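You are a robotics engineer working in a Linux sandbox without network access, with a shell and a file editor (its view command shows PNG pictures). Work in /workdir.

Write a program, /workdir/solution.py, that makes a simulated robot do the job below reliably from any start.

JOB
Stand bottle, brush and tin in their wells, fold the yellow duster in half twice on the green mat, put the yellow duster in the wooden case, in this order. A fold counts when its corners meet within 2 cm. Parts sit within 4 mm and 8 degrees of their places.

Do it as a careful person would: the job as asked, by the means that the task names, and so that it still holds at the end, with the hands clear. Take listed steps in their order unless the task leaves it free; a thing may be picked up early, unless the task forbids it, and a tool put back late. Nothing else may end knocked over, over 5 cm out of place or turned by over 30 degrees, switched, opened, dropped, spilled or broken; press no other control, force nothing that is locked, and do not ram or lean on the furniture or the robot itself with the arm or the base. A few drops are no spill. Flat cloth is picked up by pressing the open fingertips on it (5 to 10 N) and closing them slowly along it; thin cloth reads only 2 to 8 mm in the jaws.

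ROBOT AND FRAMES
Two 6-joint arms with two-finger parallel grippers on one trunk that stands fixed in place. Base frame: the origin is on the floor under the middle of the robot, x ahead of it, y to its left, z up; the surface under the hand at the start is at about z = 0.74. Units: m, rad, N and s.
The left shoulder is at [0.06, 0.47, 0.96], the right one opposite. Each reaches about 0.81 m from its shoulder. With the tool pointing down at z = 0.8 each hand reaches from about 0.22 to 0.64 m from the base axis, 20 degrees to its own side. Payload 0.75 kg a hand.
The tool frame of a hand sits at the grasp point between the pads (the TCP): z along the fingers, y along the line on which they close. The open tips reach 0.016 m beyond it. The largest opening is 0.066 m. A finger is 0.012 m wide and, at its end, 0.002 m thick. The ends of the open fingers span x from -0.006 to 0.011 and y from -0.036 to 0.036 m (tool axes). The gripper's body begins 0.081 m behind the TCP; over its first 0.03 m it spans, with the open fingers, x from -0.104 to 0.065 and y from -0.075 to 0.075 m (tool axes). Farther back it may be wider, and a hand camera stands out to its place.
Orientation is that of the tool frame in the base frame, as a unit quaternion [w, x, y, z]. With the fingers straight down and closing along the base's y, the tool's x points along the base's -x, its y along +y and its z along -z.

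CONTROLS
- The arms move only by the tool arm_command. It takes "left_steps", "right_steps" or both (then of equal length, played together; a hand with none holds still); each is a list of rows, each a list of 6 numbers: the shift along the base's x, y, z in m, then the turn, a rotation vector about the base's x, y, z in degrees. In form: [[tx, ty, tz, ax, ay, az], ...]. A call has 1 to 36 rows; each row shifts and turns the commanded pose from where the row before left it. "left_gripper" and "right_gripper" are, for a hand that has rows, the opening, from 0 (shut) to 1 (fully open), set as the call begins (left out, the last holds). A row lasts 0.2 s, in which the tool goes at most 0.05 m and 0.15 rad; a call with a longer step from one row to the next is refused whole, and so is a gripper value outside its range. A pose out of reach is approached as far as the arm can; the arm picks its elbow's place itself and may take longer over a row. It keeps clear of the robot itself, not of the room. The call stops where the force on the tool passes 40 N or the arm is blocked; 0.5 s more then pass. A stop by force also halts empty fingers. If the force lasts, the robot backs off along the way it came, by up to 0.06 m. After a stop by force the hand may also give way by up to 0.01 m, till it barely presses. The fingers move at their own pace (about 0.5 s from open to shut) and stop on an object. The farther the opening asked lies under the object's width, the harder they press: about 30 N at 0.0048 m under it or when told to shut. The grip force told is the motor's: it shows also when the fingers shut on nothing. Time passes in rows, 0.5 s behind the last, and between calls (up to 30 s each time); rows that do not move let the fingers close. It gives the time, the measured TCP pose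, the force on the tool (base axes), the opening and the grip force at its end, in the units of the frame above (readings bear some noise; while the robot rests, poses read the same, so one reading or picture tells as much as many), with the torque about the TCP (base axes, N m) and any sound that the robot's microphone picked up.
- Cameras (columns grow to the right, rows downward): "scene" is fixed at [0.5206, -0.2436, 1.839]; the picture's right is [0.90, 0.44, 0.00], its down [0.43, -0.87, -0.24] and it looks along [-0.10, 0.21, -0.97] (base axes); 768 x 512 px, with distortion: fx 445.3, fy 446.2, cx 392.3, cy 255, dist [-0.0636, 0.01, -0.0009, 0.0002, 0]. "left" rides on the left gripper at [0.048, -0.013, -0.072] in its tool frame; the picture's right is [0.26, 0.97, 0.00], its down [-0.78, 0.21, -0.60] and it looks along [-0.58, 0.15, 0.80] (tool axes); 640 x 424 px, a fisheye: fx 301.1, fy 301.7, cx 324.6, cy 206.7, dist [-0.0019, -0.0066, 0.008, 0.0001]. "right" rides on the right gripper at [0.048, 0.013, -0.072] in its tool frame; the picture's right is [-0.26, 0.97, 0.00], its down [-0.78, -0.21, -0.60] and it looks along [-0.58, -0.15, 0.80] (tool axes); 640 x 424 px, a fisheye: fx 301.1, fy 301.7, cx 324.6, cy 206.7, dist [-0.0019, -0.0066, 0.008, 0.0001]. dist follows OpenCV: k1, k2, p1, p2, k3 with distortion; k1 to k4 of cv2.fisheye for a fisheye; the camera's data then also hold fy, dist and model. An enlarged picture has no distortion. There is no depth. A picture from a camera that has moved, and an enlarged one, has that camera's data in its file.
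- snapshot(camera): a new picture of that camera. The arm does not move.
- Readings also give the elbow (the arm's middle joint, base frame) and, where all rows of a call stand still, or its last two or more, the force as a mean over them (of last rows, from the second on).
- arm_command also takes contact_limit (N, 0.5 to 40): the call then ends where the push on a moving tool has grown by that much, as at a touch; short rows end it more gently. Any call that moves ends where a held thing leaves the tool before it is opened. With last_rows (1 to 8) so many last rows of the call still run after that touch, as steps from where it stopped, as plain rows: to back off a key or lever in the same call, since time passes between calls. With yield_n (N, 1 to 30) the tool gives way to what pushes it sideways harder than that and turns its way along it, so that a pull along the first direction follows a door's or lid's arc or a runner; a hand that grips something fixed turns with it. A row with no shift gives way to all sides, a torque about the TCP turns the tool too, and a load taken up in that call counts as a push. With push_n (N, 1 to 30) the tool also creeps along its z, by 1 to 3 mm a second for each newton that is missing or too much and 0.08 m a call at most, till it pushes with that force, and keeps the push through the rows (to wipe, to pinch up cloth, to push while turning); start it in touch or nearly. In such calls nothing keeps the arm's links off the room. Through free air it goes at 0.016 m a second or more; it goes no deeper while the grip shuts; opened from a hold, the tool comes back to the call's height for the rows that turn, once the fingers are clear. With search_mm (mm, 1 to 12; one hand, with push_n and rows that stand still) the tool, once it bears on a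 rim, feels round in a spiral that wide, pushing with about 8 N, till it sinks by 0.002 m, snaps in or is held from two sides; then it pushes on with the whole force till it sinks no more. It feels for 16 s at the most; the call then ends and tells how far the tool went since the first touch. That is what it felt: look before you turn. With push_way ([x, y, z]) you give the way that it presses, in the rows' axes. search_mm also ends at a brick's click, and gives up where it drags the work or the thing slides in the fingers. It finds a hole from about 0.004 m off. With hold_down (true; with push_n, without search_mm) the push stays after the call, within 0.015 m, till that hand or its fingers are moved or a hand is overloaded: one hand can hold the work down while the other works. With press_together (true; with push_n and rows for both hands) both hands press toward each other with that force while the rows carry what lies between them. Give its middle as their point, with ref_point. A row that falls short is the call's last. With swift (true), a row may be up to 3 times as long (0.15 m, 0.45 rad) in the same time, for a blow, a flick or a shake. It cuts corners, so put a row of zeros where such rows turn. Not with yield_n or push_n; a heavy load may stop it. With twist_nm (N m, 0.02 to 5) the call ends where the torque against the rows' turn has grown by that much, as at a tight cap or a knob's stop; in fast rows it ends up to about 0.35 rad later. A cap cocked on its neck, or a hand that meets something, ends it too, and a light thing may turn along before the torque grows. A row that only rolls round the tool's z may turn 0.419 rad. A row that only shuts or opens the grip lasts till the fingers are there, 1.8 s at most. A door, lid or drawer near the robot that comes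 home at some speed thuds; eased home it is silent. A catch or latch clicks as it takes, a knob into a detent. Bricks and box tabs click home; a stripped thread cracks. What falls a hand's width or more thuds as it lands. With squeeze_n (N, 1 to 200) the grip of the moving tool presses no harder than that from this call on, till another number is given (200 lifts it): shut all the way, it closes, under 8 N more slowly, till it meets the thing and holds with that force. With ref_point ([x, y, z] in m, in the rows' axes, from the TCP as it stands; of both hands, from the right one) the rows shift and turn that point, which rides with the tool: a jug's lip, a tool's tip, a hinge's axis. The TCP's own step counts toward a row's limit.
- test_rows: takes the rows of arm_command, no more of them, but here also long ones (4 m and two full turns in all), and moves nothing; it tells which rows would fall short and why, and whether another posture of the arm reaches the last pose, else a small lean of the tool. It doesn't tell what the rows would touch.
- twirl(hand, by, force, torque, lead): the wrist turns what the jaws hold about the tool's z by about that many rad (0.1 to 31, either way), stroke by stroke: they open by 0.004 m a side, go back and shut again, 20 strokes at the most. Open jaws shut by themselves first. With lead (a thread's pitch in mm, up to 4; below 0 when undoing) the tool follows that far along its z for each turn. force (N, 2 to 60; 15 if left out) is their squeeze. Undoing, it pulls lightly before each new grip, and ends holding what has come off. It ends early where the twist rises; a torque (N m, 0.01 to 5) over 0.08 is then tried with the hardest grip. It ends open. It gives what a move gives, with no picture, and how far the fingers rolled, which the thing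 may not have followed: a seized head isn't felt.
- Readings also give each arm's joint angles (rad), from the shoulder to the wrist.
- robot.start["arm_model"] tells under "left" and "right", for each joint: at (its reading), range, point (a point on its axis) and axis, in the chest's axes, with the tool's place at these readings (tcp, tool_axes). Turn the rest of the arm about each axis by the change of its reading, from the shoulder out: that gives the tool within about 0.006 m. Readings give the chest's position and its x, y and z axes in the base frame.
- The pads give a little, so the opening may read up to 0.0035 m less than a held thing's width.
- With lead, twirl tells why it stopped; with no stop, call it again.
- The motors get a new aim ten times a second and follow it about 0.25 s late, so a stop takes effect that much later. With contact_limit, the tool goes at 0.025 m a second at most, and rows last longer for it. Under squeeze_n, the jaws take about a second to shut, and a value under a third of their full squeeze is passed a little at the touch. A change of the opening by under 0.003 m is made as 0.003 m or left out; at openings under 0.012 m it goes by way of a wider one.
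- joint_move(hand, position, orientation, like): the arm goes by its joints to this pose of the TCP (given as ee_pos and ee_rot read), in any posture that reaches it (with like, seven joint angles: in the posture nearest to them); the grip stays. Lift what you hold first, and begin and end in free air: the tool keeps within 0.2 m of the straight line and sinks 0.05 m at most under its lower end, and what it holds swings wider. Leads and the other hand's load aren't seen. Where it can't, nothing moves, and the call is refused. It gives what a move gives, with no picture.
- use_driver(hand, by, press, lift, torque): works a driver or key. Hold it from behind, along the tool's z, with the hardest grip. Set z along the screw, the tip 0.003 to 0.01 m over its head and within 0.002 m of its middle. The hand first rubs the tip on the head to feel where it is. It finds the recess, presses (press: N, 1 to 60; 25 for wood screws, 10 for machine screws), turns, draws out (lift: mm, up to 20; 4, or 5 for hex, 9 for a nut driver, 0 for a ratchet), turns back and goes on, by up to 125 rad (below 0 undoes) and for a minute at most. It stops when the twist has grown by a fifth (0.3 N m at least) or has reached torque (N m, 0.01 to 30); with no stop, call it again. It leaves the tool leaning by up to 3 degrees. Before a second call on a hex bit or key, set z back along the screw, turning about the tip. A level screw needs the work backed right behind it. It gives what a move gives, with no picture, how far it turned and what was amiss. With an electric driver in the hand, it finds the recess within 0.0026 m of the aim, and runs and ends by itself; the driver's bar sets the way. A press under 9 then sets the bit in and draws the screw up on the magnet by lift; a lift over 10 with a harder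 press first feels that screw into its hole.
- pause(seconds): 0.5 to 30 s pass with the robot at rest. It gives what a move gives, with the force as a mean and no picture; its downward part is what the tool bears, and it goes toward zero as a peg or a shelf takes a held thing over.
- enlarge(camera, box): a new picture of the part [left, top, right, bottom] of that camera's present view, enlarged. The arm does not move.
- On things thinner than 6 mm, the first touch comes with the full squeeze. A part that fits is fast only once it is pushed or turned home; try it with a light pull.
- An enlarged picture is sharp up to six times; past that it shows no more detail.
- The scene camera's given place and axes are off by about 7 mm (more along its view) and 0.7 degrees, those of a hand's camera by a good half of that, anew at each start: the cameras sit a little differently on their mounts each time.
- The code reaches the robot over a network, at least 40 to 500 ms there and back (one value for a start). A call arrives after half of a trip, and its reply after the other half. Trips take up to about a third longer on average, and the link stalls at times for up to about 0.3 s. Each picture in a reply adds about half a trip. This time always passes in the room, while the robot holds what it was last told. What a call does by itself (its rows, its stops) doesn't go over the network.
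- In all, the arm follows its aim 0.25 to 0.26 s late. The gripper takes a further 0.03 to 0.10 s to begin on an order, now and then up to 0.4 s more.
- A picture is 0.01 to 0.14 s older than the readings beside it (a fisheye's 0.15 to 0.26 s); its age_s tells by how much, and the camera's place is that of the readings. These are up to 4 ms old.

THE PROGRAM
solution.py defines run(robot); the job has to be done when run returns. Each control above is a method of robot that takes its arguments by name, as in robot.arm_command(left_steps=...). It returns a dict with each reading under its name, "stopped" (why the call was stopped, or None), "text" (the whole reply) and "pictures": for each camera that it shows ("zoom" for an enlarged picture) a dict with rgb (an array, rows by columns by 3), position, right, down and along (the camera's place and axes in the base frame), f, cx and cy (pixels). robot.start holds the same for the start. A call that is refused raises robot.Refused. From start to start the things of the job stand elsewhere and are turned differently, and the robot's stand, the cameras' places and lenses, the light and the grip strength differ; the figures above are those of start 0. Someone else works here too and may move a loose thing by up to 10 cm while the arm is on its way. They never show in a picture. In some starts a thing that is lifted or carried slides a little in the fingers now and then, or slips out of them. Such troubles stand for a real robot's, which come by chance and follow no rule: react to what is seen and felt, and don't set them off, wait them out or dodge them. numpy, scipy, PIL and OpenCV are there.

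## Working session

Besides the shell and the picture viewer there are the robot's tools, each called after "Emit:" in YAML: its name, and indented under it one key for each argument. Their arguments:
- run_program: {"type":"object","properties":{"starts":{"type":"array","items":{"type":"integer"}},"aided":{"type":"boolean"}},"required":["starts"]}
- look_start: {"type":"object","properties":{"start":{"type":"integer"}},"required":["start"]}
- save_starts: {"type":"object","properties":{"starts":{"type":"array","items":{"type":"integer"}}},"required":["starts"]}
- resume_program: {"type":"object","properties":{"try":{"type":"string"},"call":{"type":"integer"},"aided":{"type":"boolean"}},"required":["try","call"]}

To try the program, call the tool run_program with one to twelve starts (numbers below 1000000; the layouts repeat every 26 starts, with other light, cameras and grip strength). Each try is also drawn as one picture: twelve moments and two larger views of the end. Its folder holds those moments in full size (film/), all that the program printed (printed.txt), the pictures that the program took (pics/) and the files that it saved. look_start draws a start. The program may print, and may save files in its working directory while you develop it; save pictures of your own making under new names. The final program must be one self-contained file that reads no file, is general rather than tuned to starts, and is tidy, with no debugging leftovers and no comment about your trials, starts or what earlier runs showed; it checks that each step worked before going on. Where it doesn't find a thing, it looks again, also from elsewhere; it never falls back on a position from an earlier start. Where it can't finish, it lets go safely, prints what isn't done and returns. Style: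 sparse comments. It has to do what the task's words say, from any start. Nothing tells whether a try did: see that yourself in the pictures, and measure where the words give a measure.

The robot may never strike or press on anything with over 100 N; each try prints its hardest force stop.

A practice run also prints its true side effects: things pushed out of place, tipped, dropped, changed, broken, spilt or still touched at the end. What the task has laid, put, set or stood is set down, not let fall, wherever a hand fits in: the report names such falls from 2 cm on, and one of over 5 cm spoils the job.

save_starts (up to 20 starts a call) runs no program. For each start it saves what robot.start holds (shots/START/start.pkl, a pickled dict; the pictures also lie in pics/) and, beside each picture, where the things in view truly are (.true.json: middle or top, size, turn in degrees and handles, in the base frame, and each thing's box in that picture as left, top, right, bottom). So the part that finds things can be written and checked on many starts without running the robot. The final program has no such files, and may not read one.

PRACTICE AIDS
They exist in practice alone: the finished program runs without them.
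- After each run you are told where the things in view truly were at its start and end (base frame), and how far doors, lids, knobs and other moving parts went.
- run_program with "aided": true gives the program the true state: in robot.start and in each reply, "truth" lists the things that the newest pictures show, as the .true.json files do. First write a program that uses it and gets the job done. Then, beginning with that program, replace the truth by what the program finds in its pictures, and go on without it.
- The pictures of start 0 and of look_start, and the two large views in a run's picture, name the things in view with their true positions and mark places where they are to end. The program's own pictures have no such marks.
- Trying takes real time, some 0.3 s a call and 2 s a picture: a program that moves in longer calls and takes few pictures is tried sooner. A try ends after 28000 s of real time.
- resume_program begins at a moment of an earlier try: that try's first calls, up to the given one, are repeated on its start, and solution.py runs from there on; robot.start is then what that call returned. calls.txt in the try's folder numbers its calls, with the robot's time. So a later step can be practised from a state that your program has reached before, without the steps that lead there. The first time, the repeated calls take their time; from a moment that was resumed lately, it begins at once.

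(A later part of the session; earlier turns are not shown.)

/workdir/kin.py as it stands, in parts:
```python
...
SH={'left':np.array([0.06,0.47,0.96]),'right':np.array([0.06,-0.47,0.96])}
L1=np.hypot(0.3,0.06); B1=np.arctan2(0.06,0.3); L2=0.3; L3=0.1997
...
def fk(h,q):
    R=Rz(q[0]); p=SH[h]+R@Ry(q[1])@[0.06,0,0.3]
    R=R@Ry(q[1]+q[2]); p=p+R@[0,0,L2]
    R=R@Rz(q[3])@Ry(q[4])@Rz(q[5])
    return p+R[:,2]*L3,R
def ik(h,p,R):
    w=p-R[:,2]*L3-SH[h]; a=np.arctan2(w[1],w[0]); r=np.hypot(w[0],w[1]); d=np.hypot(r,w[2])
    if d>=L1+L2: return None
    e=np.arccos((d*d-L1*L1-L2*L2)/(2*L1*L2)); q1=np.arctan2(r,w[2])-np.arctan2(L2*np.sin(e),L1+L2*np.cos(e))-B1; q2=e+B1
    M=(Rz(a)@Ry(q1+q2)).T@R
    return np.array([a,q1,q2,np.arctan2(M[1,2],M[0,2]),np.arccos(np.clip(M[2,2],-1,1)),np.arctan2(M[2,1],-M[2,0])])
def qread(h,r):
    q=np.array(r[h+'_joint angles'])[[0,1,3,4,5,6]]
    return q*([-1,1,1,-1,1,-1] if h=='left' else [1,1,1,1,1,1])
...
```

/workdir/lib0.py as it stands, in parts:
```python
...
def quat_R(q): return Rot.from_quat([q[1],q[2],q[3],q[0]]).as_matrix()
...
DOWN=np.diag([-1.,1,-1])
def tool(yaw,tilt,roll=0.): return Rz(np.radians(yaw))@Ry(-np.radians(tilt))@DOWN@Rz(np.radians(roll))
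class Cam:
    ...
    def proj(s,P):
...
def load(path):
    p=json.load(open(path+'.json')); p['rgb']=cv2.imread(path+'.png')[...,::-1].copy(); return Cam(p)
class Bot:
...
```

```bash
cd /workdir; ls runs runs/005_start16 runs/005_start3; ls *.pkl 2>/dev/null; cat > t2.py <<'EOF'
from kin import *
import glob
np.set_printoptions(linewidth=200,suppress=True)
f=glob.glob('runs/005_start16/**/cal_*.pkl',recursive=True)[0]
log=pickle.load(open(f,'rb'))
print('cal lag (meas-cmd) mrad')
pq={}
for e in log:
    h=e['h']; r=e['r']; p,R=np.array(r[h+'_ee_pos']),quat_R(r[h+'_ee_rot'])
    qc=ik(h,*e['cmd']); qm=qread(h,r)
    if e['tag']=='cal' and h=='left':
        print(h,np.round((qm-qc)*1e3).astype(int),np.sign(qc-pq.get(h,qc)).astype(int),np.round((p-e['cmd'][0])*1e3,1),r[h+'_force']); pq[h]=qc
q0=None
for i,e in enumerate(log):
    h=e['h']; r=e['r']; p,R=np.array(r[h+'_ee_pos']),quat_R(r[h+'_ee_rot'])
    qc=ik(h,*e['cmd']); qm=qread(h,r)
    if e['tag'] in('step','pause') and i%2==0:
        if q0 is None: q0=qc; p0=e['cmd'][0]
        print(e['tag'],np.round((e['cmd'][0]-p0)*1e3).astype(int),np.round((p-p0)*1e3,1),np.round((qc-q0)*1e3).astype(int),np.round((qm-qc)*1e3).astype(int),r[h+'_force'])
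EOF
python3 t2.py
```

```text
runs:
003_start0
004_start16
005_start16
005_start3

runs/005_start16:
cal_5009.pkl
calls.txt
film
film.png
pics
printed.txt
solution.py

runs/005_start3:
cal_2375.pkl
calls.txt
film
film.png
pics
printed.txt
solution.py
cal lag (meas-cmd) mrad
left [ -2   3   1  15   8 -10] [0 0 0 0 0 0] [ 0.1  3.1 -1.7] [-4.8, 7.3, -2.1]
left [ -8  25  -4  16  -1 -15] [ 1 -1  1 -1 -1  1] [ 0.7 -0.6 -8.6] [7.3, -6.0, -0.9]
left [ 0 12 -8 -2 -2 -4] [ 1 -1  1 -1  1  1] [ 2.6  0.1 -1.4] [7.5, -1.2, 0.3]
left [-1  1 -4  4 21 -3] [-1  1 -1  1 -1 -1] [0.2 3.1 0.5] [-3.1, 6.7, 0.1]
left [-9  6 -5 24  6 -8] [ 1  1 -1 -1  1  1] [-0.5  0.1 -1.1] [-11.8, 8.5, -2.1]
left [  0  13 -16  12  27   1] [-1 -1  1  1 -1 -1] [ 0.8  3.1 -2.6] [-4.2, 7.1, -1.1]
left [-11   9  -9  21  16 -13] [ 1  1 -1 -1  1  1] [-1.9  0.1 -1.2] [-11.5, 9.1, -1.8]
left [ -8  40  -5  24  10 -22] [ 1 -1  1 -1 -1  1] [ -4.7   2.7 -20.8] [10.9, -8.5, -2.4]
left [ -5  31 -11  22  15 -14] [-1 -1  1  1 -1 -1] [ 1.1  1.4 -9.6] [6.5, -6.4, -0.9]
left [ -3   6 -10  11  27  -8] [-1  1 -1  1  1 -1] [-0.2  3.6 -1.4] [-4.7, 8.3, -1.1]
left [ -8  16  -3  18  -7 -14] [ 1 -1  1 -1 -1  1] [ 2.1 -1.4 -3.9] [5.5, -5.7, -1.4]
left [-1  4  2  6 13  1] [-1  1 -1  1  1 -1] [-0.1  3.2 -2. ] [-1.3, 8.7, -0.1]
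left [ -8  53 -95  18  63   3] [ 1  1 -1 -1  1  1] [-1.1 -1.9 -1.9] [-10.5, 12.8, -4.8]
left [  2  56 -33   1  33  17] [-1 -1  1  1 -1 -1] [  1.6   0.8 -18.2] [4.9, -11.9, 0.1]
left [ -4  -2   1   7  -3 -11] [ 1 -1  1 -1 -1  1] [-0.4 -0.3  0.5] [-7.6, 2.0, -2.6]
left [  1  17 -27  13  35   0] [-1  1 -1  1  1 -1] [1.3 2.9 0. ] [-8.6, 8.6, -0.8]
step [0 0 0] [-0.9  2.7 -2.9] [0 0 0 0 0 0] [ -2   2   3  27   8 -26] [-7.1, 4.6, 1.3]
step [ 0  0 -4] [-1.3  1.2 -6.7] [  0   4   6   0 -10   0] [ -4   6  -4  16  12 -12] [-7.5, 4.3, 1.4]
step [ 0  0 -8] [ 0.5  0.1 -7.1] [  0   9  11   0 -20   0] [ -2   3 -10  16  10 -12] [0.5, -0.9, 2.8]
step [  0   0 -12] [  0.9  -0.1 -11.6] [  0  14  17   0 -30   0] [ -2   5 -13  16  11 -12] [2.6, -1.0, 3.2]
step [  0   0 -12] [  0.    0.4 -15.3] [  0  14  17   0 -30   0] [ -2   9  -5  16   4 -12] [-5.2, 3.0, 0.9]
step [ 0  0 -8] [ -0.5   0.8 -15.7] [  0   9  11   0 -20   0] [ -2  14  -1  16   0 -12] [-2.9, 2.5, 0.0]
step [ 0  0 -4] [ -1.9   1.7 -16.2] [  0   4   6   0 -10   0] [ -2  18   3  16   2 -12] [-6.8, 3.9, -1.1]
step [0 0 0] [ -1.2   1.3 -13.5] [0 0 0 0 0 0] [ -2  23  -3  16   2 -12] [-7.6, 3.4, -1.8]
step [0 0 4] [ -2.1   2.  -13.2] [ 0 -4 -6  0 10  0] [ -2  27   2  16   2 -13] [-5.1, 2.8, -3.1]
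step [0 0 8] [ -1.9   1.9 -10.5] [  0  -8 -12   0  21   0] [ -2  31  -2  17   4 -13] [-4.8, 2.6, -2.8]
step [0 0 8] [ -2.2   2.1 -10.3] [  0  -8 -12   0  21   0] [ -2  29  -4  17   9 -13] [-0.8, 1.0, -2.2]
step [0 0 4] [-0.9  1.3 -9.3] [ 0 -4 -6  0 10  0] [ -2  25 -11  14  12 -13] [1.2, -1.3, -0.3]
step [ 0 -2  2] [-0.2  0.8 -8.8] [ -3   2 -10   2   8  -4] [ 1 19 -6 12  9 -8] [-3.4, 3.0, -1.2]
step [ 0 -6  2] [ 0.5 -2.8 -4.3] [-10  10 -25   7  15 -13] [ 2 11 -3 12  6 -6] [-9.6, 6.3, -1.4]
step [  0 -10   2] [ 0.6 -6.9 -1.3] [-16  18 -41  11  22 -22] [ 1  6 -3 12  6 -7] [-11.0, 6.2, -0.4]
step [  0 -14   2] [  0.1 -11.9  -1.5] [-22  27 -56  15  30 -30] [  0   6   0  12   4 -10] [-10.4, 7.9, -0.4]
step [  0 -14   2] [  0.3 -13.3  -0.9] [-22  27 -56  15  30 -30] [ -2   8  -7  13   7 -11] [-4.5, 3.3, 0.6]
step [  0 -10   2] [ -0.8 -11.   -4.6] [-16  18 -41  11  22 -22] [ -6  18 -14  17  11 -14] [5.4, -3.8, 2.0]
step [ 0 -6  2] [ -1.1  -6.4 -10.7] [-10  10 -25   7  15 -13] [ -6  27 -11  17   9 -13] [5.8, -4.2, 0.9]
step [ 0 -2  2] [ -0.8  -2.8 -13.6] [ -3   2 -10   2   8  -4] [ -6  35 -18  18  13 -14] [8.4, -6.1, 0.2]
step [0 2 2] [ -2.2   1.7 -19.4] [ 3 -6  4 -2  2  5] [ -5  41 -14  17  13 -14] [9.7, -7.0, 0.0]
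step [0 6 2] [ -2.6   5.4 -23.1] [ 10 -14  18  -7  -5  13] [ -7  49 -15  16  12 -16] [12.4, -7.7, -1.7]
step [0 6 2] [ -2.1   8.7 -23.8] [ 10 -14  18  -7  -5  13] [-2 46 -7 13  8 -9] [3.5, -2.8, -2.9]
step [0 2 2] [ -1.9   5.3 -20.7] [ 3 -6  4 -2  2  5] [ 0 36  0 12  4 -9] [-2.9, 2.1, -4.3]
step [-2  0  2] [ -2.    2.9 -18.2] [-2 -9  9  1  0 -3] [  1  39 -12  12   9  -7] [8.5, -4.3, -0.4]
step [-6  0  2] [ -6.4   3.3 -24.3] [ -6 -22  33   4 -11  -8] [  2  50 -15  12  12  -8] [12.8, -6.9, -1.3]
step [-10   0   2] [-10.3   3.8 -24. ] [-10 -35  56   7 -21 -14] [  2  51 -15  13  13  -7] [12.7, -7.0, -1.6]
step [-14   0   2] [-14.    3.5 -23.3] [-14 -47  79  11 -31 -20] [  1  51 -16  13  14  -8] [12.3, -7.5, -1.3]
step [-14   0   2] [-16.5   3.2 -23.1] [-14 -47  79  11 -31 -20] [ -2  42  -2  15   7 -13] [4.8, -2.3, -2.8]
step [-10   0   2] [-13.3   1.  -16.6] [-10 -35  56   7 -21 -14] [ -6  30   3  18   2 -16] [-4.8, 2.0, -3.5]
step [-6  0  2] [-7.9  0.4 -7.6] [ -6 -22  33   4 -11  -8] [ -5  15  -1  17   5 -15] [-7.9, 3.6, -1.6]
step [-2  0  2] [-4.3  0.3 -1.9] [-2 -9  9  1  0 -3] [ -6   4   6  17   1 -14] [-10.0, 6.0, -0.1]
step [2 0 2] [-0.2  0.1 -1.6] [  2   5 -15  -1  11   3] [ -6   2   6  16   2 -12] [-11.2, 7.4, -0.6]
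step [6 0 2] [ 4.5  0.  -1.7] [  6  18 -40  -4  22   8] [ -5   5   2  16   3 -13] [-11.3, 4.9, -0.5]
step [6 0 2] [ 6.5 -0.4 -1.3] [  6  18 -40  -4  22   8] [ -5  14 -14  14  10 -11] [0.6, -1.7, 1.5]
step [2 0 2] [  2.    1.8 -10.9] [  2   5 -15  -1  11   3] [ -1  27 -11  11  11  -7] [7.9, -4.4, 0.5]
pause [0 0 2] [ -0.8   2.4 -15.2] [ 0 -2 -3  0  5  0] [ -1  32 -10  13  10  -9] [8.7, -4.3, -1.1]
pause [0 0 2] [ -1.2   2.1 -15.1] [ 0 -2 -3  0  5  0] [-1 32 -8 13 10 -9] [5.2, -2.1, 0.0]
```

```bash
cd /workdir; cat > t3.py <<'EOF'
from kin import *
import glob
def circ(cx,cy,z,r,n=24):
    a=np.linspace(0,2*np.pi,n+1); return np.c_[cx+r*np.cos(a),cy+r*np.sin(a),0*a+z]
def rectl(x0,x1,y0,y1,z,n=10):
    c=np.array([[x0,y0,z],[x1,y0,z],[x1,y1,z],[x0,y1,z],[x0,y0,z]]); return np.concatenate([np.linspace(c[i],c[i+1],n) for i in range(4)])
def caselines(zi=0.021):
    return [rectl(-.13,.13,-.105,.105,.03),circ(.098,.0737,zi,.0175),circ(.098,-.0718,zi,.0215),rectl(.0815,.1145,-.0395,.0435,zi),rectl(.068,.124,-.099,.099,zi)]
if __name__=='__main__':
    log=pickle.load(open('runs/005_start16/cal_5009.pkl','rb'))
    ims=[]
    for e in [e for e in log if e['tag']=='cal'][::3][:9]:
        c=Cam(e['pic']); im=c.rgb.copy()
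        for l in caselines(): cv2.polylines(im,[np.round(c.proj(l+[0.525,0.11,0.74])*8).astype(np.int32)],False,(0,255,255),1,cv2.LINE_AA,3)
        ims.append(cv2.resize(im,(512,339),interpolation=cv2.INTER_AREA))
    cv2.imwrite('v/a.png',np.vstack([np.hstack(ims[i:i+3]) for i in (0,3,6)])[...,::-1])
EOF
python3 t3.py
```

```text
(no output)
```

View /workdir/v/a.png

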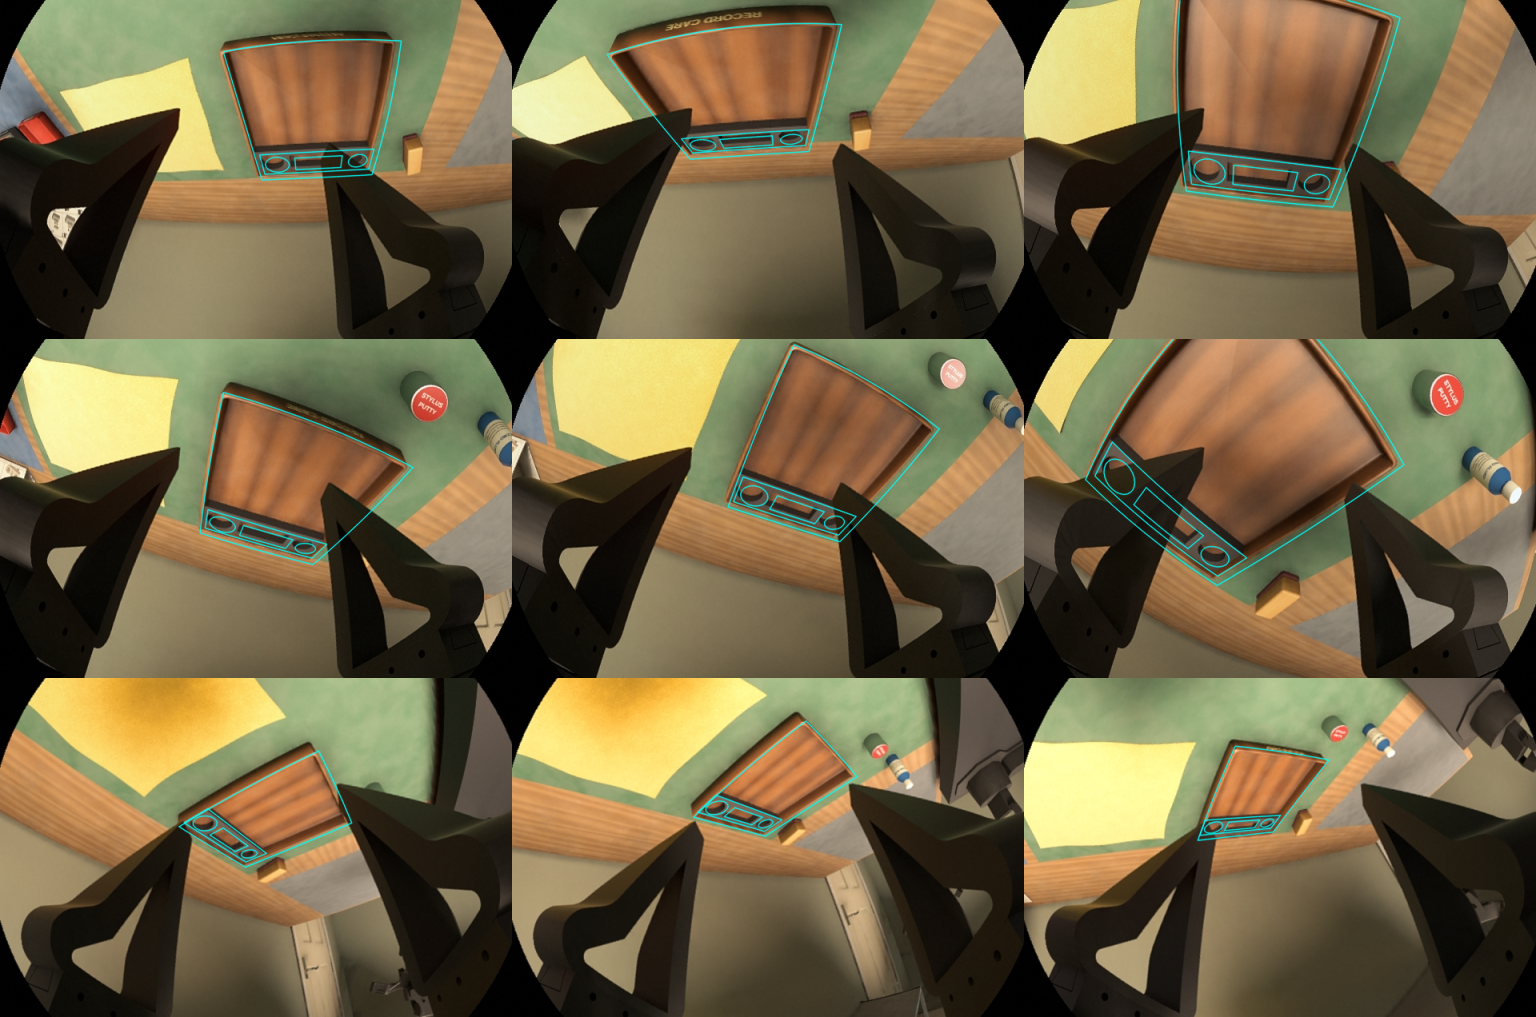

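```bash
cd /workdir; cat > solution.py <<'EOF'
import sys; sys.path.insert(0,'/workdir')
from kin import *
def run(robot):
    b=Bot(robot); log=[]; rng=np.random.default_rng(1)
    def keep(tag,h,d=None):
        log.append(dict(tag=tag,h=h,cmd=b.cmd[h],d=d,r={k:v for k,v in b.r.items() if k not in('pictures',)}))
    for h in SH:
        p=[0.35,0.4 if h=='left' else -0.4,1.0]
        b.r=robot.joint_move(hand=h,position=p,orientation=[0,0,1,0]); b.cmd[h]=(np.array(p),DOWN); keep('jm',h)
    def rows(h,qs):
        out=[]; p0,R0=b.cmd[h]
        for q in qs:
            p,R=fk(h,q); out.append([float(v) for v in np.r_[p-p0,np.degrees(Rot.from_matrix(R@R0.T).as_rotvec())]]); p0,R0=p,R
        b.cmd[h]=(p0,R0); return out
    for k in range(14):
        qt={}
        for h in SH:
            sg=1 if h=='left' else -1
            while 1:
                p=np.array([rng.uniform(.28,.68),sg*rng.uniform(.16,.45),rng.uniform(.89,.95)]); az=np.degrees(np.arctan2(p[1]-sg*.47,p[0]-.06))
                q=ik(h,p,tool(az+rng.uniform(-40,40),rng.uniform(0,40),rng.uniform(-60,60)))
                if q is not None and q[2]>.55 and q[4]>.5: break
            qt[h]=q
        q0={h:ik(h,*b.cmd[h]) for h in SH}
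        n=max(int(np.abs(qt[h]-q0[h]).sum()/0.1)+3 for h in SH); n=min(n,36)
        b.r=robot.arm_command(**{h+'_steps':rows(h,np.linspace(q0[h],qt[h],n+1)[1:]) for h in SH})
        for h in SH: keep('big',h,qt[h]-q0[h])
        A=np.array([.03,.04,.04,.05,.05,.05]); s=rng.choice([-1,1],6); last=qt
        for sg in (1,-1,1):
            nq={h:qt[h]+sg*s*A for h in SH}
            b.r=robot.arm_command(**{h+'_steps':rows(h,np.linspace(last[h],nq[h],6)[1:]) for h in SH})
            for h in SH: keep('small',h,nq[h]-last[h])
            last=nq
            if b.r['stopped']: print(b.r['stopped'])
        b.r=robot.pause(seconds=1.5)
        for h in SH: keep('pause',h,s*A)
    pickle.dump(log,open('lag.pkl','wb'))
EOF
```

```text
(no output)
```

Emit:
run_program:
  starts: [27,30,35]

```text
start 27: the program ran to its end; ended at 215 s after 72 calls; force stops 0; side effects: none; picture: runs/006_start27/film.png
truly, at the start (base frame, m): fluid bottle middle [0.634, 0.312, 0.782], turned -109.0 degrees; record brush middle [0.308, 0.303, 0.759], turned 137.0 degrees; putty tin middle [0.46, 0.299, 0.757], turned -156.0 degrees; yellow duster middle [0.522, -0.233, 0.74], its own corners [[0.376, -0.098, 0.741], [0.406, -0.385, 0.741], [0.658, -0.365, 0.741], [0.629, -0.078, 0.743]], 100% lying open; green mat top [0.435, -0.03, 0.74], turned 90.0 degrees; wooden case top [0.496, 0.11, 0.745], turned -90.0 degrees; wooden case middle [0.525, 0.11, 0.755], turned -90.0 degrees
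truly, at the end (base frame, m): fluid bottle middle [0.634, 0.312, 0.782], turned -109.0 degrees; record brush middle [0.308, 0.303, 0.759], turned 137.0 degrees; putty tin middle [0.46, 0.299, 0.757], turned -156.0 degrees; yellow duster middle [0.522, -0.233, 0.74], its own corners [[0.376, -0.098, 0.741], [0.406, -0.385, 0.741], [0.658, -0.365, 0.741], [0.629, -0.078, 0.743]], 100% lying open; green mat top [0.435, -0.03, 0.74], turned 90.0 degrees; wooden case top [0.496, 0.11, 0.745], turned -90.0 degrees; wooden case middle [0.525, 0.11, 0.755], turned -90.0 degrees; scrap tray middle [0.49, -0.5, 0.752], turned -90.0 degrees; switch spacer middle [0.475, -0.668, 0.807], turned -90.0 degrees

start 30: the program ran to its end; ended at 212 s after 72 calls; force stops 0; side effects: none; picture: runs/006_start30/film.png
truly, at the start (base frame, m): fluid bottle middle [0.692, 0.302, 0.782], turned 83.0 degrees; record brush middle [0.474, 0.324, 0.759], turned 152.0 degrees; putty tin middle [0.348, 0.301, 0.757], turned 133.0 degrees; yellow duster middle [0.549, -0.193, 0.74], its own corners [[0.381, -0.087, 0.741], [0.463, -0.364, 0.741], [0.708, -0.297, 0.741], [0.626, -0.02, 0.743]], 100% lying open; green mat top [0.435, -0.03, 0.74], turned 90.0 degrees; wooden case top [0.496, 0.11, 0.745], turned -90.0 degrees
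truly, at the end (base frame, m): fluid bottle middle [0.692, 0.302, 0.782], turned 83.0 degrees; record brush middle [0.474, 0.324, 0.759], turned 152.0 degrees; putty tin middle [0.348, 0.301, 0.757], turned 133.0 degrees; yellow duster middle [0.549, -0.193, 0.74], its own corners [[0.381, -0.087, 0.741], [0.463, -0.364, 0.741], [0.708, -0.297, 0.741], [0.626, -0.02, 0.743]], 100% lying open; green mat top [0.435, -0.03, 0.74], turned 90.0 degrees; wooden case top [0.496, 0.11, 0.745], turned -90.0 degrees; wooden case middle [0.525, 0.11, 0.755], turned -90.0 degrees; scrap tray middle [0.49, -0.5, 0.752], turned -90.0 degrees

start 35: the program ran to its end; ended at 236 s after 72 calls; force stops 0; side effects: none; picture: runs/006_start35/film.png
truly, at the start (base frame, m): fluid bottle middle [0.639, 0.258, 0.782], turned -30.0 degrees; record brush middle [0.511, 0.292, 0.759], turned 8.0 degrees; putty tin middle [0.322, 0.157, 0.757], turned -118.0 degrees; yellow duster middle [0.52, -0.242, 0.74], its own corners [[0.366, -0.116, 0.741], [0.414, -0.401, 0.741], [0.665, -0.365, 0.741], [0.617, -0.08, 0.743]], 100% lying open; green mat top [0.435, -0.03, 0.74], turned 90.0 degrees; wooden case top [0.496, 0.11, 0.745], turned -90.0 degrees
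truly, at the end (base frame, m): fluid bottle middle [0.639, 0.258, 0.782], turned -30.0 degrees; record brush middle [0.511, 0.292, 0.759], turned 8.0 degrees; putty tin middle [0.322, 0.157, 0.757], turned -118.0 degrees; yellow duster middle [0.52, -0.242, 0.74], its own corners [[0.366, -0.116, 0.741], [0.414, -0.401, 0.741], [0.665, -0.365, 0.741], [0.617, -0.08, 0.743]], 100% lying open; green mat top [0.435, -0.03, 0.74], turned 90.0 degrees; wooden case top [0.496, 0.11, 0.745], turned -90.0 degrees; wooden case middle [0.525, 0.11, 0.755], turned -90.0 degrees; scrap tray middle [0.49, -0.5, 0.752], turned -90.0 degrees; switch spacer middle [0.475, -0.668, 0.807], turned -90.0 degrees; switch spacer middle [0.475, -0.668, 0.783], turned -90.0 degrees
```

```bash
cd /workdir; cat > t4.py <<'EOF'
from kin import *
import matplotlib; matplotlib.use('Agg'); import matplotlib.pyplot as plt
np.set_printoptions(linewidth=200,suppress=True)
fig,ax=plt.subplots(2,6,figsize=(17,7))
for si,s in enumerate((27,30,35)):
    log=pickle.load(open(f'runs/006_start{s}/lag.pkl','rb'))
    for hi,h in enumerate(SH):
        for e in log:
            if e['h']!=h: continue
            r=e['r']; qc=ik(h,*e['cmd']); qm=qread(h,r); lag=(qm-qc)*1e3
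            if e['tag']=='jm': print(s,h,np.round(lag),r[h+'_ee_pos']); continue
            p,R=fk(h,qm); rad=np.hypot(*(p-SH[h])[:2]); el=L2*np.sin(qm[1]+qm[2])
            for j in range(6):
                x=rad if j<3 else qm[j]
                if e['tag']=='big' and abs(e['d'][j])<0.08: continue
                ax[hi,j].plot(x,lag[j],{'big':'s','small':'.','pause':'x'}[e['tag']],color=['r','m','orange'][si] if e['d'][j]>0 else ['b','c','g'][si],ms=4)
plt.tight_layout(); plt.savefig('v/a.png',dpi=90)
EOF
python3 t4.py; head -12 runs/006_start27/calls.txt
```

```text
1 2.1 s joint_move
2 4.1 s joint_move
3 12.0 s arm_command
4 14.1 s arm_command
5 15.8 s arm_command
6 17.7 s arm_command
7 20.0 s pause
8 27.9 s arm_command
9 29.6 s arm_command
10 31.3 s arm_command
11 33.2 s arm_command
12 35.4 s pauseTraceback (most recent call last):
  File "/workdir/t4.py", line 2, in <module>
    import matplotlib; matplotlib.use('Agg'); import matplotlib.pyplot as plt
    ^^^^^^^^^^^^^^^^^
ModuleNotFoundError: No module named 'matplotlib'
```

View /workdir/v/a.png

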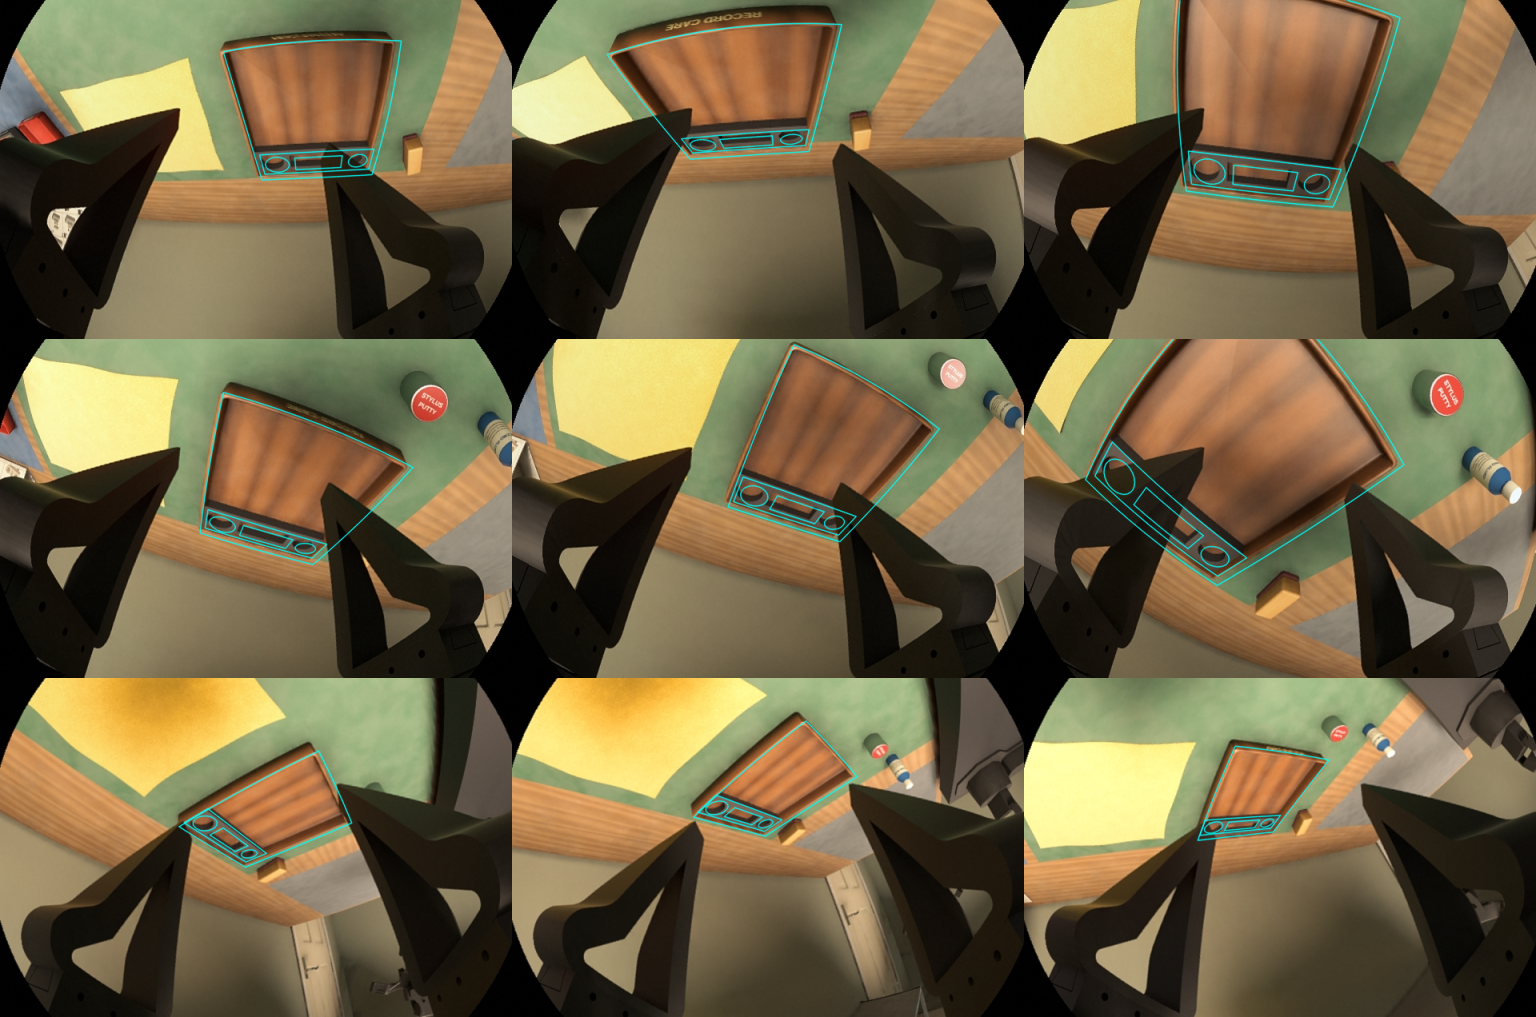

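```bash
cd /workdir; cat > t4.py <<'EOF'
from kin import *
np.set_printoptions(linewidth=200,suppress=True)
im=np.full((640,1500,3),255,np.uint8)
for hi in range(2):
  for j in range(6):
    cv2.rectangle(im,(j*250,hi*320),(j*250+249,hi*320+319),(0,0,0))
    for v in range(-40,80,10): cv2.line(im,(j*250,hi*320+200-int(v*2.5)),(j*250+249,hi*320+200-int(v*2.5)),(0,0,0) if v==0 else (225,225,225))
for si,s in enumerate((27,30,35)):
    log=pickle.load(open(f'runs/006_start{s}/lag.pkl','rb'))
    for hi,h in enumerate(SH):
        for e in log:
            if e['h']!=h: continue
            r=e['r']; qc=ik(h,*e['cmd']); qm=qread(h,r); lag=(qm-qc)*1e3
            if e['tag']=='jm': print(s,h,np.round(lag),r[h+'_ee_pos']); continue
            p,R=fk(h,qm); rad=np.hypot(*(p-SH[h])[:2])
            for j in range(6):
                x=(rad-.2)/.5 if j<3 else (qm[j]+2)/4
                if e['tag']=='big' and abs(e['d'][j])<0.08: continue
                col=[(0,0,255),(255,0,255),(0,150,255)][si] if e['d'][j]>0 else [(255,0,0),(200,200,0),(0,150,0)][si]
                cv2.drawMarker(im,(int(j*250+x*250),int(hi*320+200-lag[j]*2.5)),col,{'big':cv2.MARKER_SQUARE,'small':cv2.MARKER_CROSS,'pause':cv2.MARKER_TILTED_CROSS}[e['tag']],5)
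cv2.imwrite('v/b.png',im)
EOF
python3 t4.py
```

```text
27 left [ 3. 29. -3. -2.  5.  7.] [0.3505, 0.4006, 0.9924]
27 right [ 4. 29. -2.  2.  1.  0.] [0.3506, -0.3985, 0.992]
30 left [ 7. 31. -3. -2.  6.  7.] [0.351, 0.4016, 0.9921]
30 right [ 2. 31. -7.  3.  8.  2.] [0.3506, -0.3984, 0.9926]
35 left [ 7. 36. -9. -0. 10.  8.] [0.3517, 0.4015, 0.9916]
35 right [ 6. 27. -3.  2.  1.  7.] [0.3505, -0.3985, 0.9925]
```

View /workdir/v/b.png

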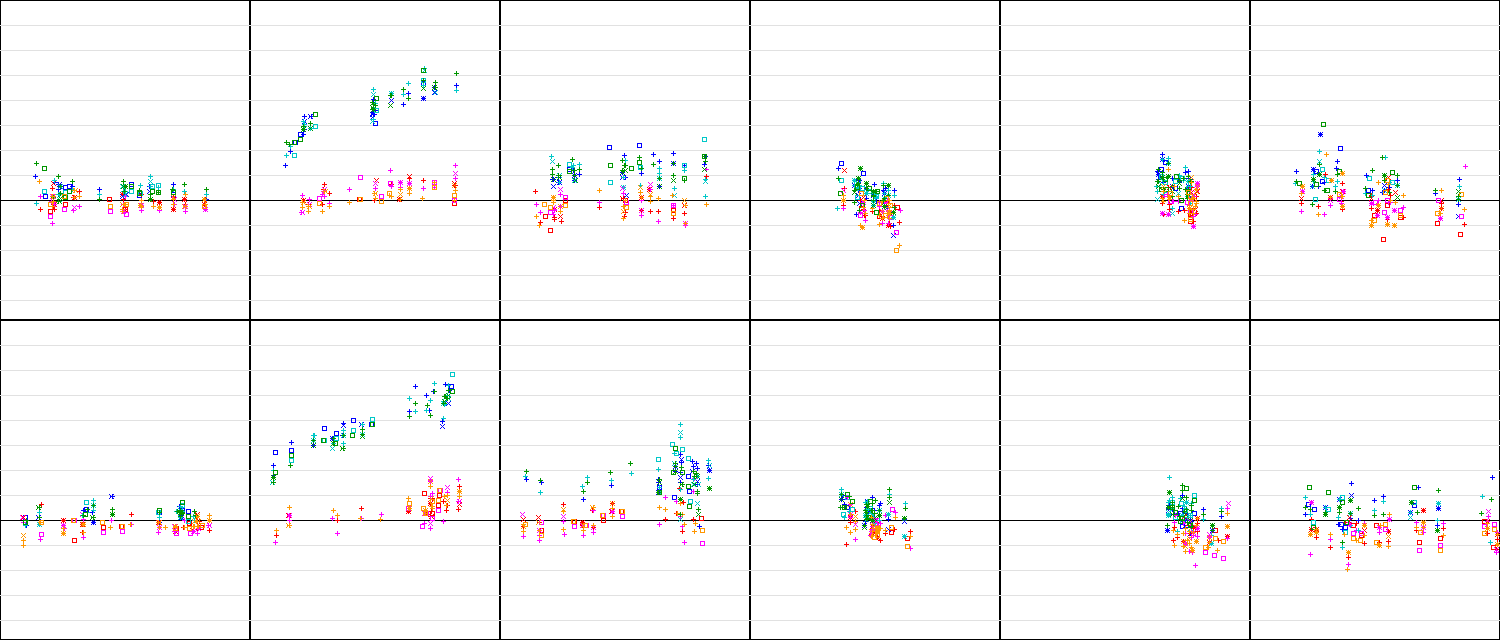

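```bash
cd /workdir; cat > t5.py <<'EOF'
from kin import *
np.set_printoptions(linewidth=200,suppress=True,precision=1)
D=[]
for s in (27,30,35):
    for e in pickle.load(open(f'runs/006_start{s}/lag.pkl','rb')):
        if e['tag']!='small': continue
        h=e['h']; r=e['r']; qc=ik(h,*e['cmd']); p,R=np.array(r[h+'_ee_pos']),quat_R(r[h+'_ee_rot']); qm=ik(h,p,R)
        w=p-R[:,2]*L3-SH[h]
        D.append(np.r_[(qm-qc)*1e3,np.sign(e['d']),np.hypot(*w[:2]),np.hypot(*(p-SH[h])[:2]),L2*np.sin(qm[1]+qm[2]),L1*np.sin(qm[1]+B1)])
D=np.array(D); rw,rt,fe,re=D[:,12:].T
for j in range(6):
    for sg in (1,-1):
        m=D[:,6+j]==sg
        A=np.c_[np.ones(len(D)),rw,rt-rw] if j==1 else np.c_[np.ones(len(D)),fe+(rt-rw)*.5] if j==2 else np.ones((len(D),1))
        c=np.linalg.lstsq(A[m],D[m,j],rcond=None)[0]; print(j,sg,c,np.std(A[m]@c-D[m,j]).round(1))
EOF
python3 t5.py
```

```text
0 1 [-2.] 2.8
0 -1 [3.5] 2.6
1 1 [-10.5  26.6  25.3] 3.5
1 -1 [ 3.1 80.4 22.8] 3.1
2 1 [-10.7  40.9] 5.2
2 -1 [13.4  9.5] 6.1
3 1 [-4.1] 3.9
3 -1 [3.6] 4.1
4 1 [-4.9] 5.2
4 -1 [4.3] 5.2
5 1 [-2.9] 5.6
5 -1 [5.4] 5.5
```

```bash
cd /workdir; mkdir -p src; cat > src/a_geom.py <<'EOF'
import cv2
import numpy as np
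from scipy.spatial.transform import Rotation

TABLE = 0.74
UP = np.array([0.0, 0.0, 1.0])
SHOULDER = {"left": np.array([0.06, 0.47, 0.96]), "right": np.array([0.06, -0.47, 0.96])}
UPPER_ARM, ELBOW_KINK = np.hypot(0.3, 0.06), np.arctan2(0.06, 0.3)
FOREARM, HAND = 0.3, 0.1997


class Trouble(Exception):
    """A step that could not be done."""


# ---------------------------------------------------------------- geometry

def unit(v):
    return v / (np.linalg.norm(v, axis=-1, keepdims=True) + 1e-12)


def norm(v):
    return np.linalg.norm(v, axis=-1)


def rot(v):
    return cv2.Rodrigues(np.asarray(v, float))[0]


def rotvec(R):
    return Rotation.from_matrix(R).as_rotvec()


def rot_y(a):
    c, s = np.cos(a), np.sin(a)
    return np.array([[c, 0, s], [0, 1, 0], [-s, 0, c]])


def rot_z(a):
    c, s = np.cos(a), np.sin(a)
    return np.array([[c, -s, 0], [s, c, 0], [0, 0, 1]])


def wrap(a, period=2 * np.pi):
    return (a + period / 2) % period - period / 2


def heading(v):
    return np.arctan2(v[1], v[0])


def flat(a):
    return np.array([np.cos(a), np.sin(a), 0.0])


def at_height(p, z):
    return np.array([p[0], p[1], z])


class Pose:
    def __init__(self, p=(0, 0, 0), R=np.eye(3)):
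        self.p, self.R = np.array(p, float), np.array(R, float)

    def __matmul__(self, other):
        if isinstance(other, Pose):
            return Pose(self.p + self.R @ other.p, self.R @ other.R)
        return np.asarray(other, float) @ self.R.T + self.p

    def __add__(self, shift):
        return Pose(self.p + shift, self.R)

    def inv(self):
        return Pose(-self.R.T @ self.p, self.R.T)

    def nudged(self, x):
        return Pose(self.p + x[:3], rot(x[3:6]) @ self.R)

    def gap(self, other):
        return np.r_[other.p - self.p, rotvec(other.R @ self.R.T)]

    def toward(self, other, t):
        return self.nudged(self.gap(other) * t)

    @property
    def yaw(self):
        return heading(self.R[:, 0])

    @property
    def lean(self):
        return np.arccos(np.clip(self.R[2, 2], -1, 1))


def tool_axes(yaw, tilt=0.0):
    """Fingers closing level and across the heading yaw, leaning toward it by tilt."""
    return rot_z(yaw) @ rot_y(-tilt) @ np.diag([-1.0, 1.0, -1.0])


def forward(side, q):
    R = rot_z(q[0])
    p = SHOULDER[side] + R @ rot_y(q[1]) @ [0.06, 0, 0.3]
    R = R @ rot_y(q[1] + q[2])
    p = p + R[:, 2] * FOREARM
    R = R @ rot_z(q[3]) @ rot_y(q[4]) @ rot_z(q[5])
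    return Pose(p + R[:, 2] * HAND, R)


def inverse(side, pose):
    """Joint angles for a pose; out of reach, those of the stretched arm."""
    w = pose.p - pose.R[:, 2] * HAND - SHOULDER[side]
    waist, r = heading(w), np.hypot(w[0], w[1])
    bend = np.arccos(np.clip((w @ w - UPPER_ARM ** 2 - FOREARM ** 2) / (2 * UPPER_ARM * FOREARM), -1, 1))
    lift = np.arctan2(r, w[2]) - np.arctan2(FOREARM * np.sin(bend), UPPER_ARM + FOREARM * np.cos(bend))
    M = (rot_z(waist) @ rot_y(lift + bend)).T @ pose.R
    return np.array([waist, lift - ELBOW_KINK, bend + ELBOW_KINK, np.arctan2(M[1, 2], M[0, 2]),
                     np.arccos(np.clip(M[2, 2], -1, 1)), np.arctan2(M[2, 1], -M[2, 0])])


class Picture:
    def __init__(self, data):
        self.rgb = np.asarray(data["rgb"])
        u, _, v = np.linalg.svd(np.array([data["right"], data["down"], data["along"]], float).T)
        self.told = self.pose = Pose(data["position"], u @ v)
        self.focal = np.array([data["f"], data.get("fy", data["f"])], float)
        self.middle = np.array([data["cx"], data["cy"]], float)
        self.model = data.get("model")
        self.dist = np.array(data.get("dist", np.zeros(5)), float)
        self.size = np.array(self.rgb.shape[1::-1])

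    def project(self, points, pose=None):
        pose = pose or self.pose
        c = (np.asarray(points, float) - pose.p) @ pose.R
        xy, z = c[..., :2], c[..., 2:]
        if self.model == "fisheye":
            r = norm(xy)[..., None] + 1e-12
            t = np.arctan2(r, z)
            xy = xy / r * t * (1 + np.polyval(np.r_[self.dist[3::-1], 0], t * t))
        else:
            xy = xy / np.maximum(z, 1e-3)
            if self.dist.any():
                k1, k2, p1, p2, k3 = self.dist
                r2 = (xy ** 2).sum(-1, keepdims=True)
                skew = 2 * xy * (xy @ [p2, p1])[..., None] + r2 * [p2, p1]
                xy = xy * (1 + np.polyval([k3, k2, k1, 0], np.minimum(r2, 1.5))) + skew
        return xy * self.focal + self.middle

    def rays(self, pixels):
        pixels = np.asarray(pixels, float)
        q = ((pixels - self.middle) / self.focal).reshape(-1, 1, 2)
        if self.model == "fisheye":
            q = cv2.fisheye.undistortPoints(q, np.eye(3), self.dist[:4])
        elif self.dist.any():
            q = cv2.undistortPoints(q, np.eye(3), self.dist)
        d = np.c_[q.reshape(-1, 2), np.ones(len(q))] @ self.pose.R.T
        return unit(d).reshape(pixels.shape[:-1] + (3,))

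    def on_plane(self, pixels, z):
        d = self.rays(pixels)
        return self.pose.p + d * (z - self.pose.p[2]) / np.minimum(d[..., 2:], -1e-3)

    def holds(self, pixels, margin=0):
        inside = ((pixels >= margin) & (pixels <= self.size - 1 - margin)).all(-1)
        if self.model == "fisheye":
            inside &= norm(pixels - self.middle) < 315 - margin
        return inside

    def box(self, points, margin=0):
        uv = self.project(points)
        low = np.clip(uv.min(0) - margin, 0, self.size - 24)
        high = np.clip(uv.max(0) + margin, low + 24, self.size)
        return [int(v) for v in np.r_[low, high]]
EOF
cat > src/b_arm.py <<'EOF'


# ---------------------------------------------------------------- arms

def friction_lead(side, q, way):
    """How far the command has to lead joints that move the given way (-1 to 1)."""
    wrist = UPPER_ARM * np.sin(q[1] + ELBOW_KINK) + FOREARM * np.sin(q[1] + q[2])
    hand = np.hypot(*(forward(side, q).p - SHOULDER[side])[:2]) - wrist
    ahead = np.array([2.0, 10.5 - 26.6 * wrist - 25 * hand, 0.0, 3.5, 4.0, 3.0])
    back = np.array([-3.5, -3.1 - 80.4 * wrist - 23 * hand, -16.0, -3.5, -4.0, -4.5])
    return ((ahead + back) + way * (ahead - back)) / 2e3


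class Arm:
    def __init__(self, rig, side):
        self.rig, self.side = rig, side
        self.way = np.zeros(6)
        self.cmd = self.read
        self.rebase()

    def reading(self, name):
        return self.rig.state[f"{self.side}_{name}"]

    @property
    def read(self):
        w, x, y, z = self.reading("ee_rot")
        return Pose(self.reading("ee_pos"), Rotation.from_quat([x, y, z, w]).as_matrix())

    @property
    def width(self):
        return self.reading("grip_width")

    def rebase(self):
        """Take up the path from where the arm has got to. Not for a hand that presses on something."""
        self.q = inverse(self.side, self.read)
        self.bias = inverse(self.side, self.cmd) - self.q - friction_lead(self.side, self.q, self.way)

    def resync(self):
        self.q = inverse(self.side, self.read)
        self.cmd = forward(self.side, self.q + friction_lead(self.side, self.q, self.way))
        self.bias = np.zeros(6)

    def aims(self, path):
        out = []
        for q in path:
            self.way = np.clip(self.way + (q - self.q) / JOINT_PLAY, -1, 1)
            self.q = q
            out.append(forward(self.side, q + friction_lead(self.side, q, self.way) + self.bias))
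        return out

    def line(self, poses, step=0.04, turn=0.12):
        """Joint path along straight lines through the poses."""
        path, last = [], forward(self.side, self.q)
        for pose in poses:
            gap = last.gap(pose)
            n = int(max(norm(gap[:3]) / step, norm(gap[3:]) / turn)) + 1
            path += [inverse(self.side, last.nudged(gap * (i + 1) / n)) for i in range(n)]
            last = pose
        return path

    def follow(self, poses, step=0.04, free=True, **options):
        if free:
            self.rebase()
        return self.rig.play({self: self.line(poses, step)}, **options)

    def settle(self, pose, within=0.001, tries=4):
        for i in range(tries):
            gap = self.read.gap(pose)
            if norm(gap[:3]) < within and norm(gap[3:]) < 0.015:
                return i
            self.follow([pose])
        return tries

    def grip(self, opening, rows=3, **options):
        return self.rig.play({self: [self.q] * rows}, grips={self: opening}, **options)


JOINT_PLAY = np.array([0.4, 0.4, 0.8, 1.5, 1.5, 2.0]) / 1e3


class Rig:
    def __init__(self, robot):
        self.robot, self.state = robot, robot.start
        self.left, self.right = Arm(self, "left"), Arm(self, "right")

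    def play(self, paths, grips=None, rest=0, **options):
        """Run joint paths side by side; returns why they were stopped, or None."""
        n = max(len(path) for path in paths.values()) + rest
        aims = {arm: arm.aims(path + path[-1:] * (n - len(path))) for arm, path in paths.items()}
        rows = {arm: [] for arm in paths}
        for i in range(n):
            gaps = {arm: arm.cmd.gap(aims[arm][i]) for arm in paths}
            parts = int(max(max(norm(g[:3]) / 0.049, norm(g[3:]) / 0.147) for g in gaps.values())) + 1
            for arm, g in gaps.items():
                rows[arm] += [[float(v) / parts for v in np.r_[g[:3], np.degrees(g[3:])]]] * parts
                arm.cmd = aims[arm][i]
        options.update({arm.side + "_gripper": float(g) for arm, g in (grips or {}).items()})
        for i in range(0, len(next(iter(rows.values()))), 36):
            self.state = self.robot.arm_command(**{a.side + "_steps": r[i:i + 36] for a, r in rows.items()}, **options)
            if self.state["stopped"]:
                for arm in paths:
                    arm.resync()
                return self.state["stopped"]
        return None
EOF
cat > dev.py <<'EOF'
import pickle, json
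def dump(tag,arm,goal=None):
    r=arm.read; s=''
    if goal is not None: g=goal.gap(r); s=f'err {np.round(g[:3]*1e3,1)} {np.round(np.degrees(g[3:]),1)}'
    print(tag,arm.side[0],'t',arm.rig.state['t'],r.p,s,'F',arm.reading('force'),'w',arm.width,arm.rig.state['stopped'] or '')
def thing(r,name,key='centre'):
    return next((t for t in r['truth'] if t['name']==name and key in t),None)
def cube(c,r):
    return np.array(c)+np.array([[a,b,d] for a in(-1,1) for b in(-1,1) for d in(-1,1)])*r
def load(path):
    p=json.load(open(path+'.json')); p['rgb']=cv2.imread(path+'.png')[...,::-1].copy(); return Picture(p)
EOF
cat > e1.py <<'EOF'
def run(robot):
    rig=Rig(robot); sc=Picture(robot.start['pictures']['scene']); a=rig.right
    def zs(c,r):
        x=robot.enlarge(camera='scene',box=sc.box(cube(c,r))); t=thing(x,'yellow duster'); print('   corners',t and t['own_corners'],t and t['top_z'],t and t['lies_open'])
    rng=np.random.default_rng(0)
    P=Pose([.6,-.2,.86],tool_axes(.4,.5)); a.follow([P]); dump('big',a,P)
    for i in range(6):
        P=P+rng.uniform(-1,1,3)*.006
        for k in range(3):
            a.follow([P],step=0.01); dump(f'small{i}',a,P)
    c=np.array(thing(robot.start,'yellow duster')['own_corners']); mid=c.mean(0)
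    e=(c[0]+c[1])/2; f=(c[2]+c[3])/2; d=unit(f-e)
    R=tool_axes(heading(d),0.0)
    g=at_height(e+d*0.02,TABLE+.016)
    a.follow([Pose(g+UP*.08,R),Pose(g+UP*.02,R)]); a.settle(Pose(g+UP*.02,R)); dump('above',a)
    robot.snapshot(camera='right')
    for dz in (0.005,-0.005,-0.015,-0.025):
        a.follow([Pose(g+UP*dz,R)],step=0.004,free=False); dump(f'down{dz}',a,Pose(g,R))
    robot.snapshot(camera='right')
    for o in (.8,.6,.4,.2,0):
        a.grip(o,rows=1); dump(f'close{o}',a,Pose(g,R))
    robot.snapshot(camera='right')
    a.follow([Pose(g+UP*.05,R)],step=0.01,free=False); dump('lift',a)
    robot.snapshot(camera='right'); zs(mid,[.2,.2,0.02])
    L=norm(f-e)-0.04
    arc=[Pose(g+d*L/2*(1-np.cos(t))+UP*(0.02+L/2*0.9*np.sin(t)),tool_axes(heading(d),0.5*t/np.pi)) for t in np.linspace(0.4,np.pi,12)]
    a.follow(arc[:6],step=0.02); dump('arc',a); robot.snapshot(camera='right'); zs(mid,[.2,.2,0.02])
    a.follow(arc[6:],step=0.02); dump('arc',a); robot.snapshot(camera='right'); zs(mid,[.2,.2,0.02])
    a.grip(0.6); a.follow([arc[-1]+UP*.08],step=.02); a.follow([Pose([.3,-.45,.95],tool_axes(0))]); zs(mid,[.2,.2,0.02])
EOF
cat src/a_geom.py src/b_arm.py dev.py e1.py > solution.py
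```

```text
(no output)
```

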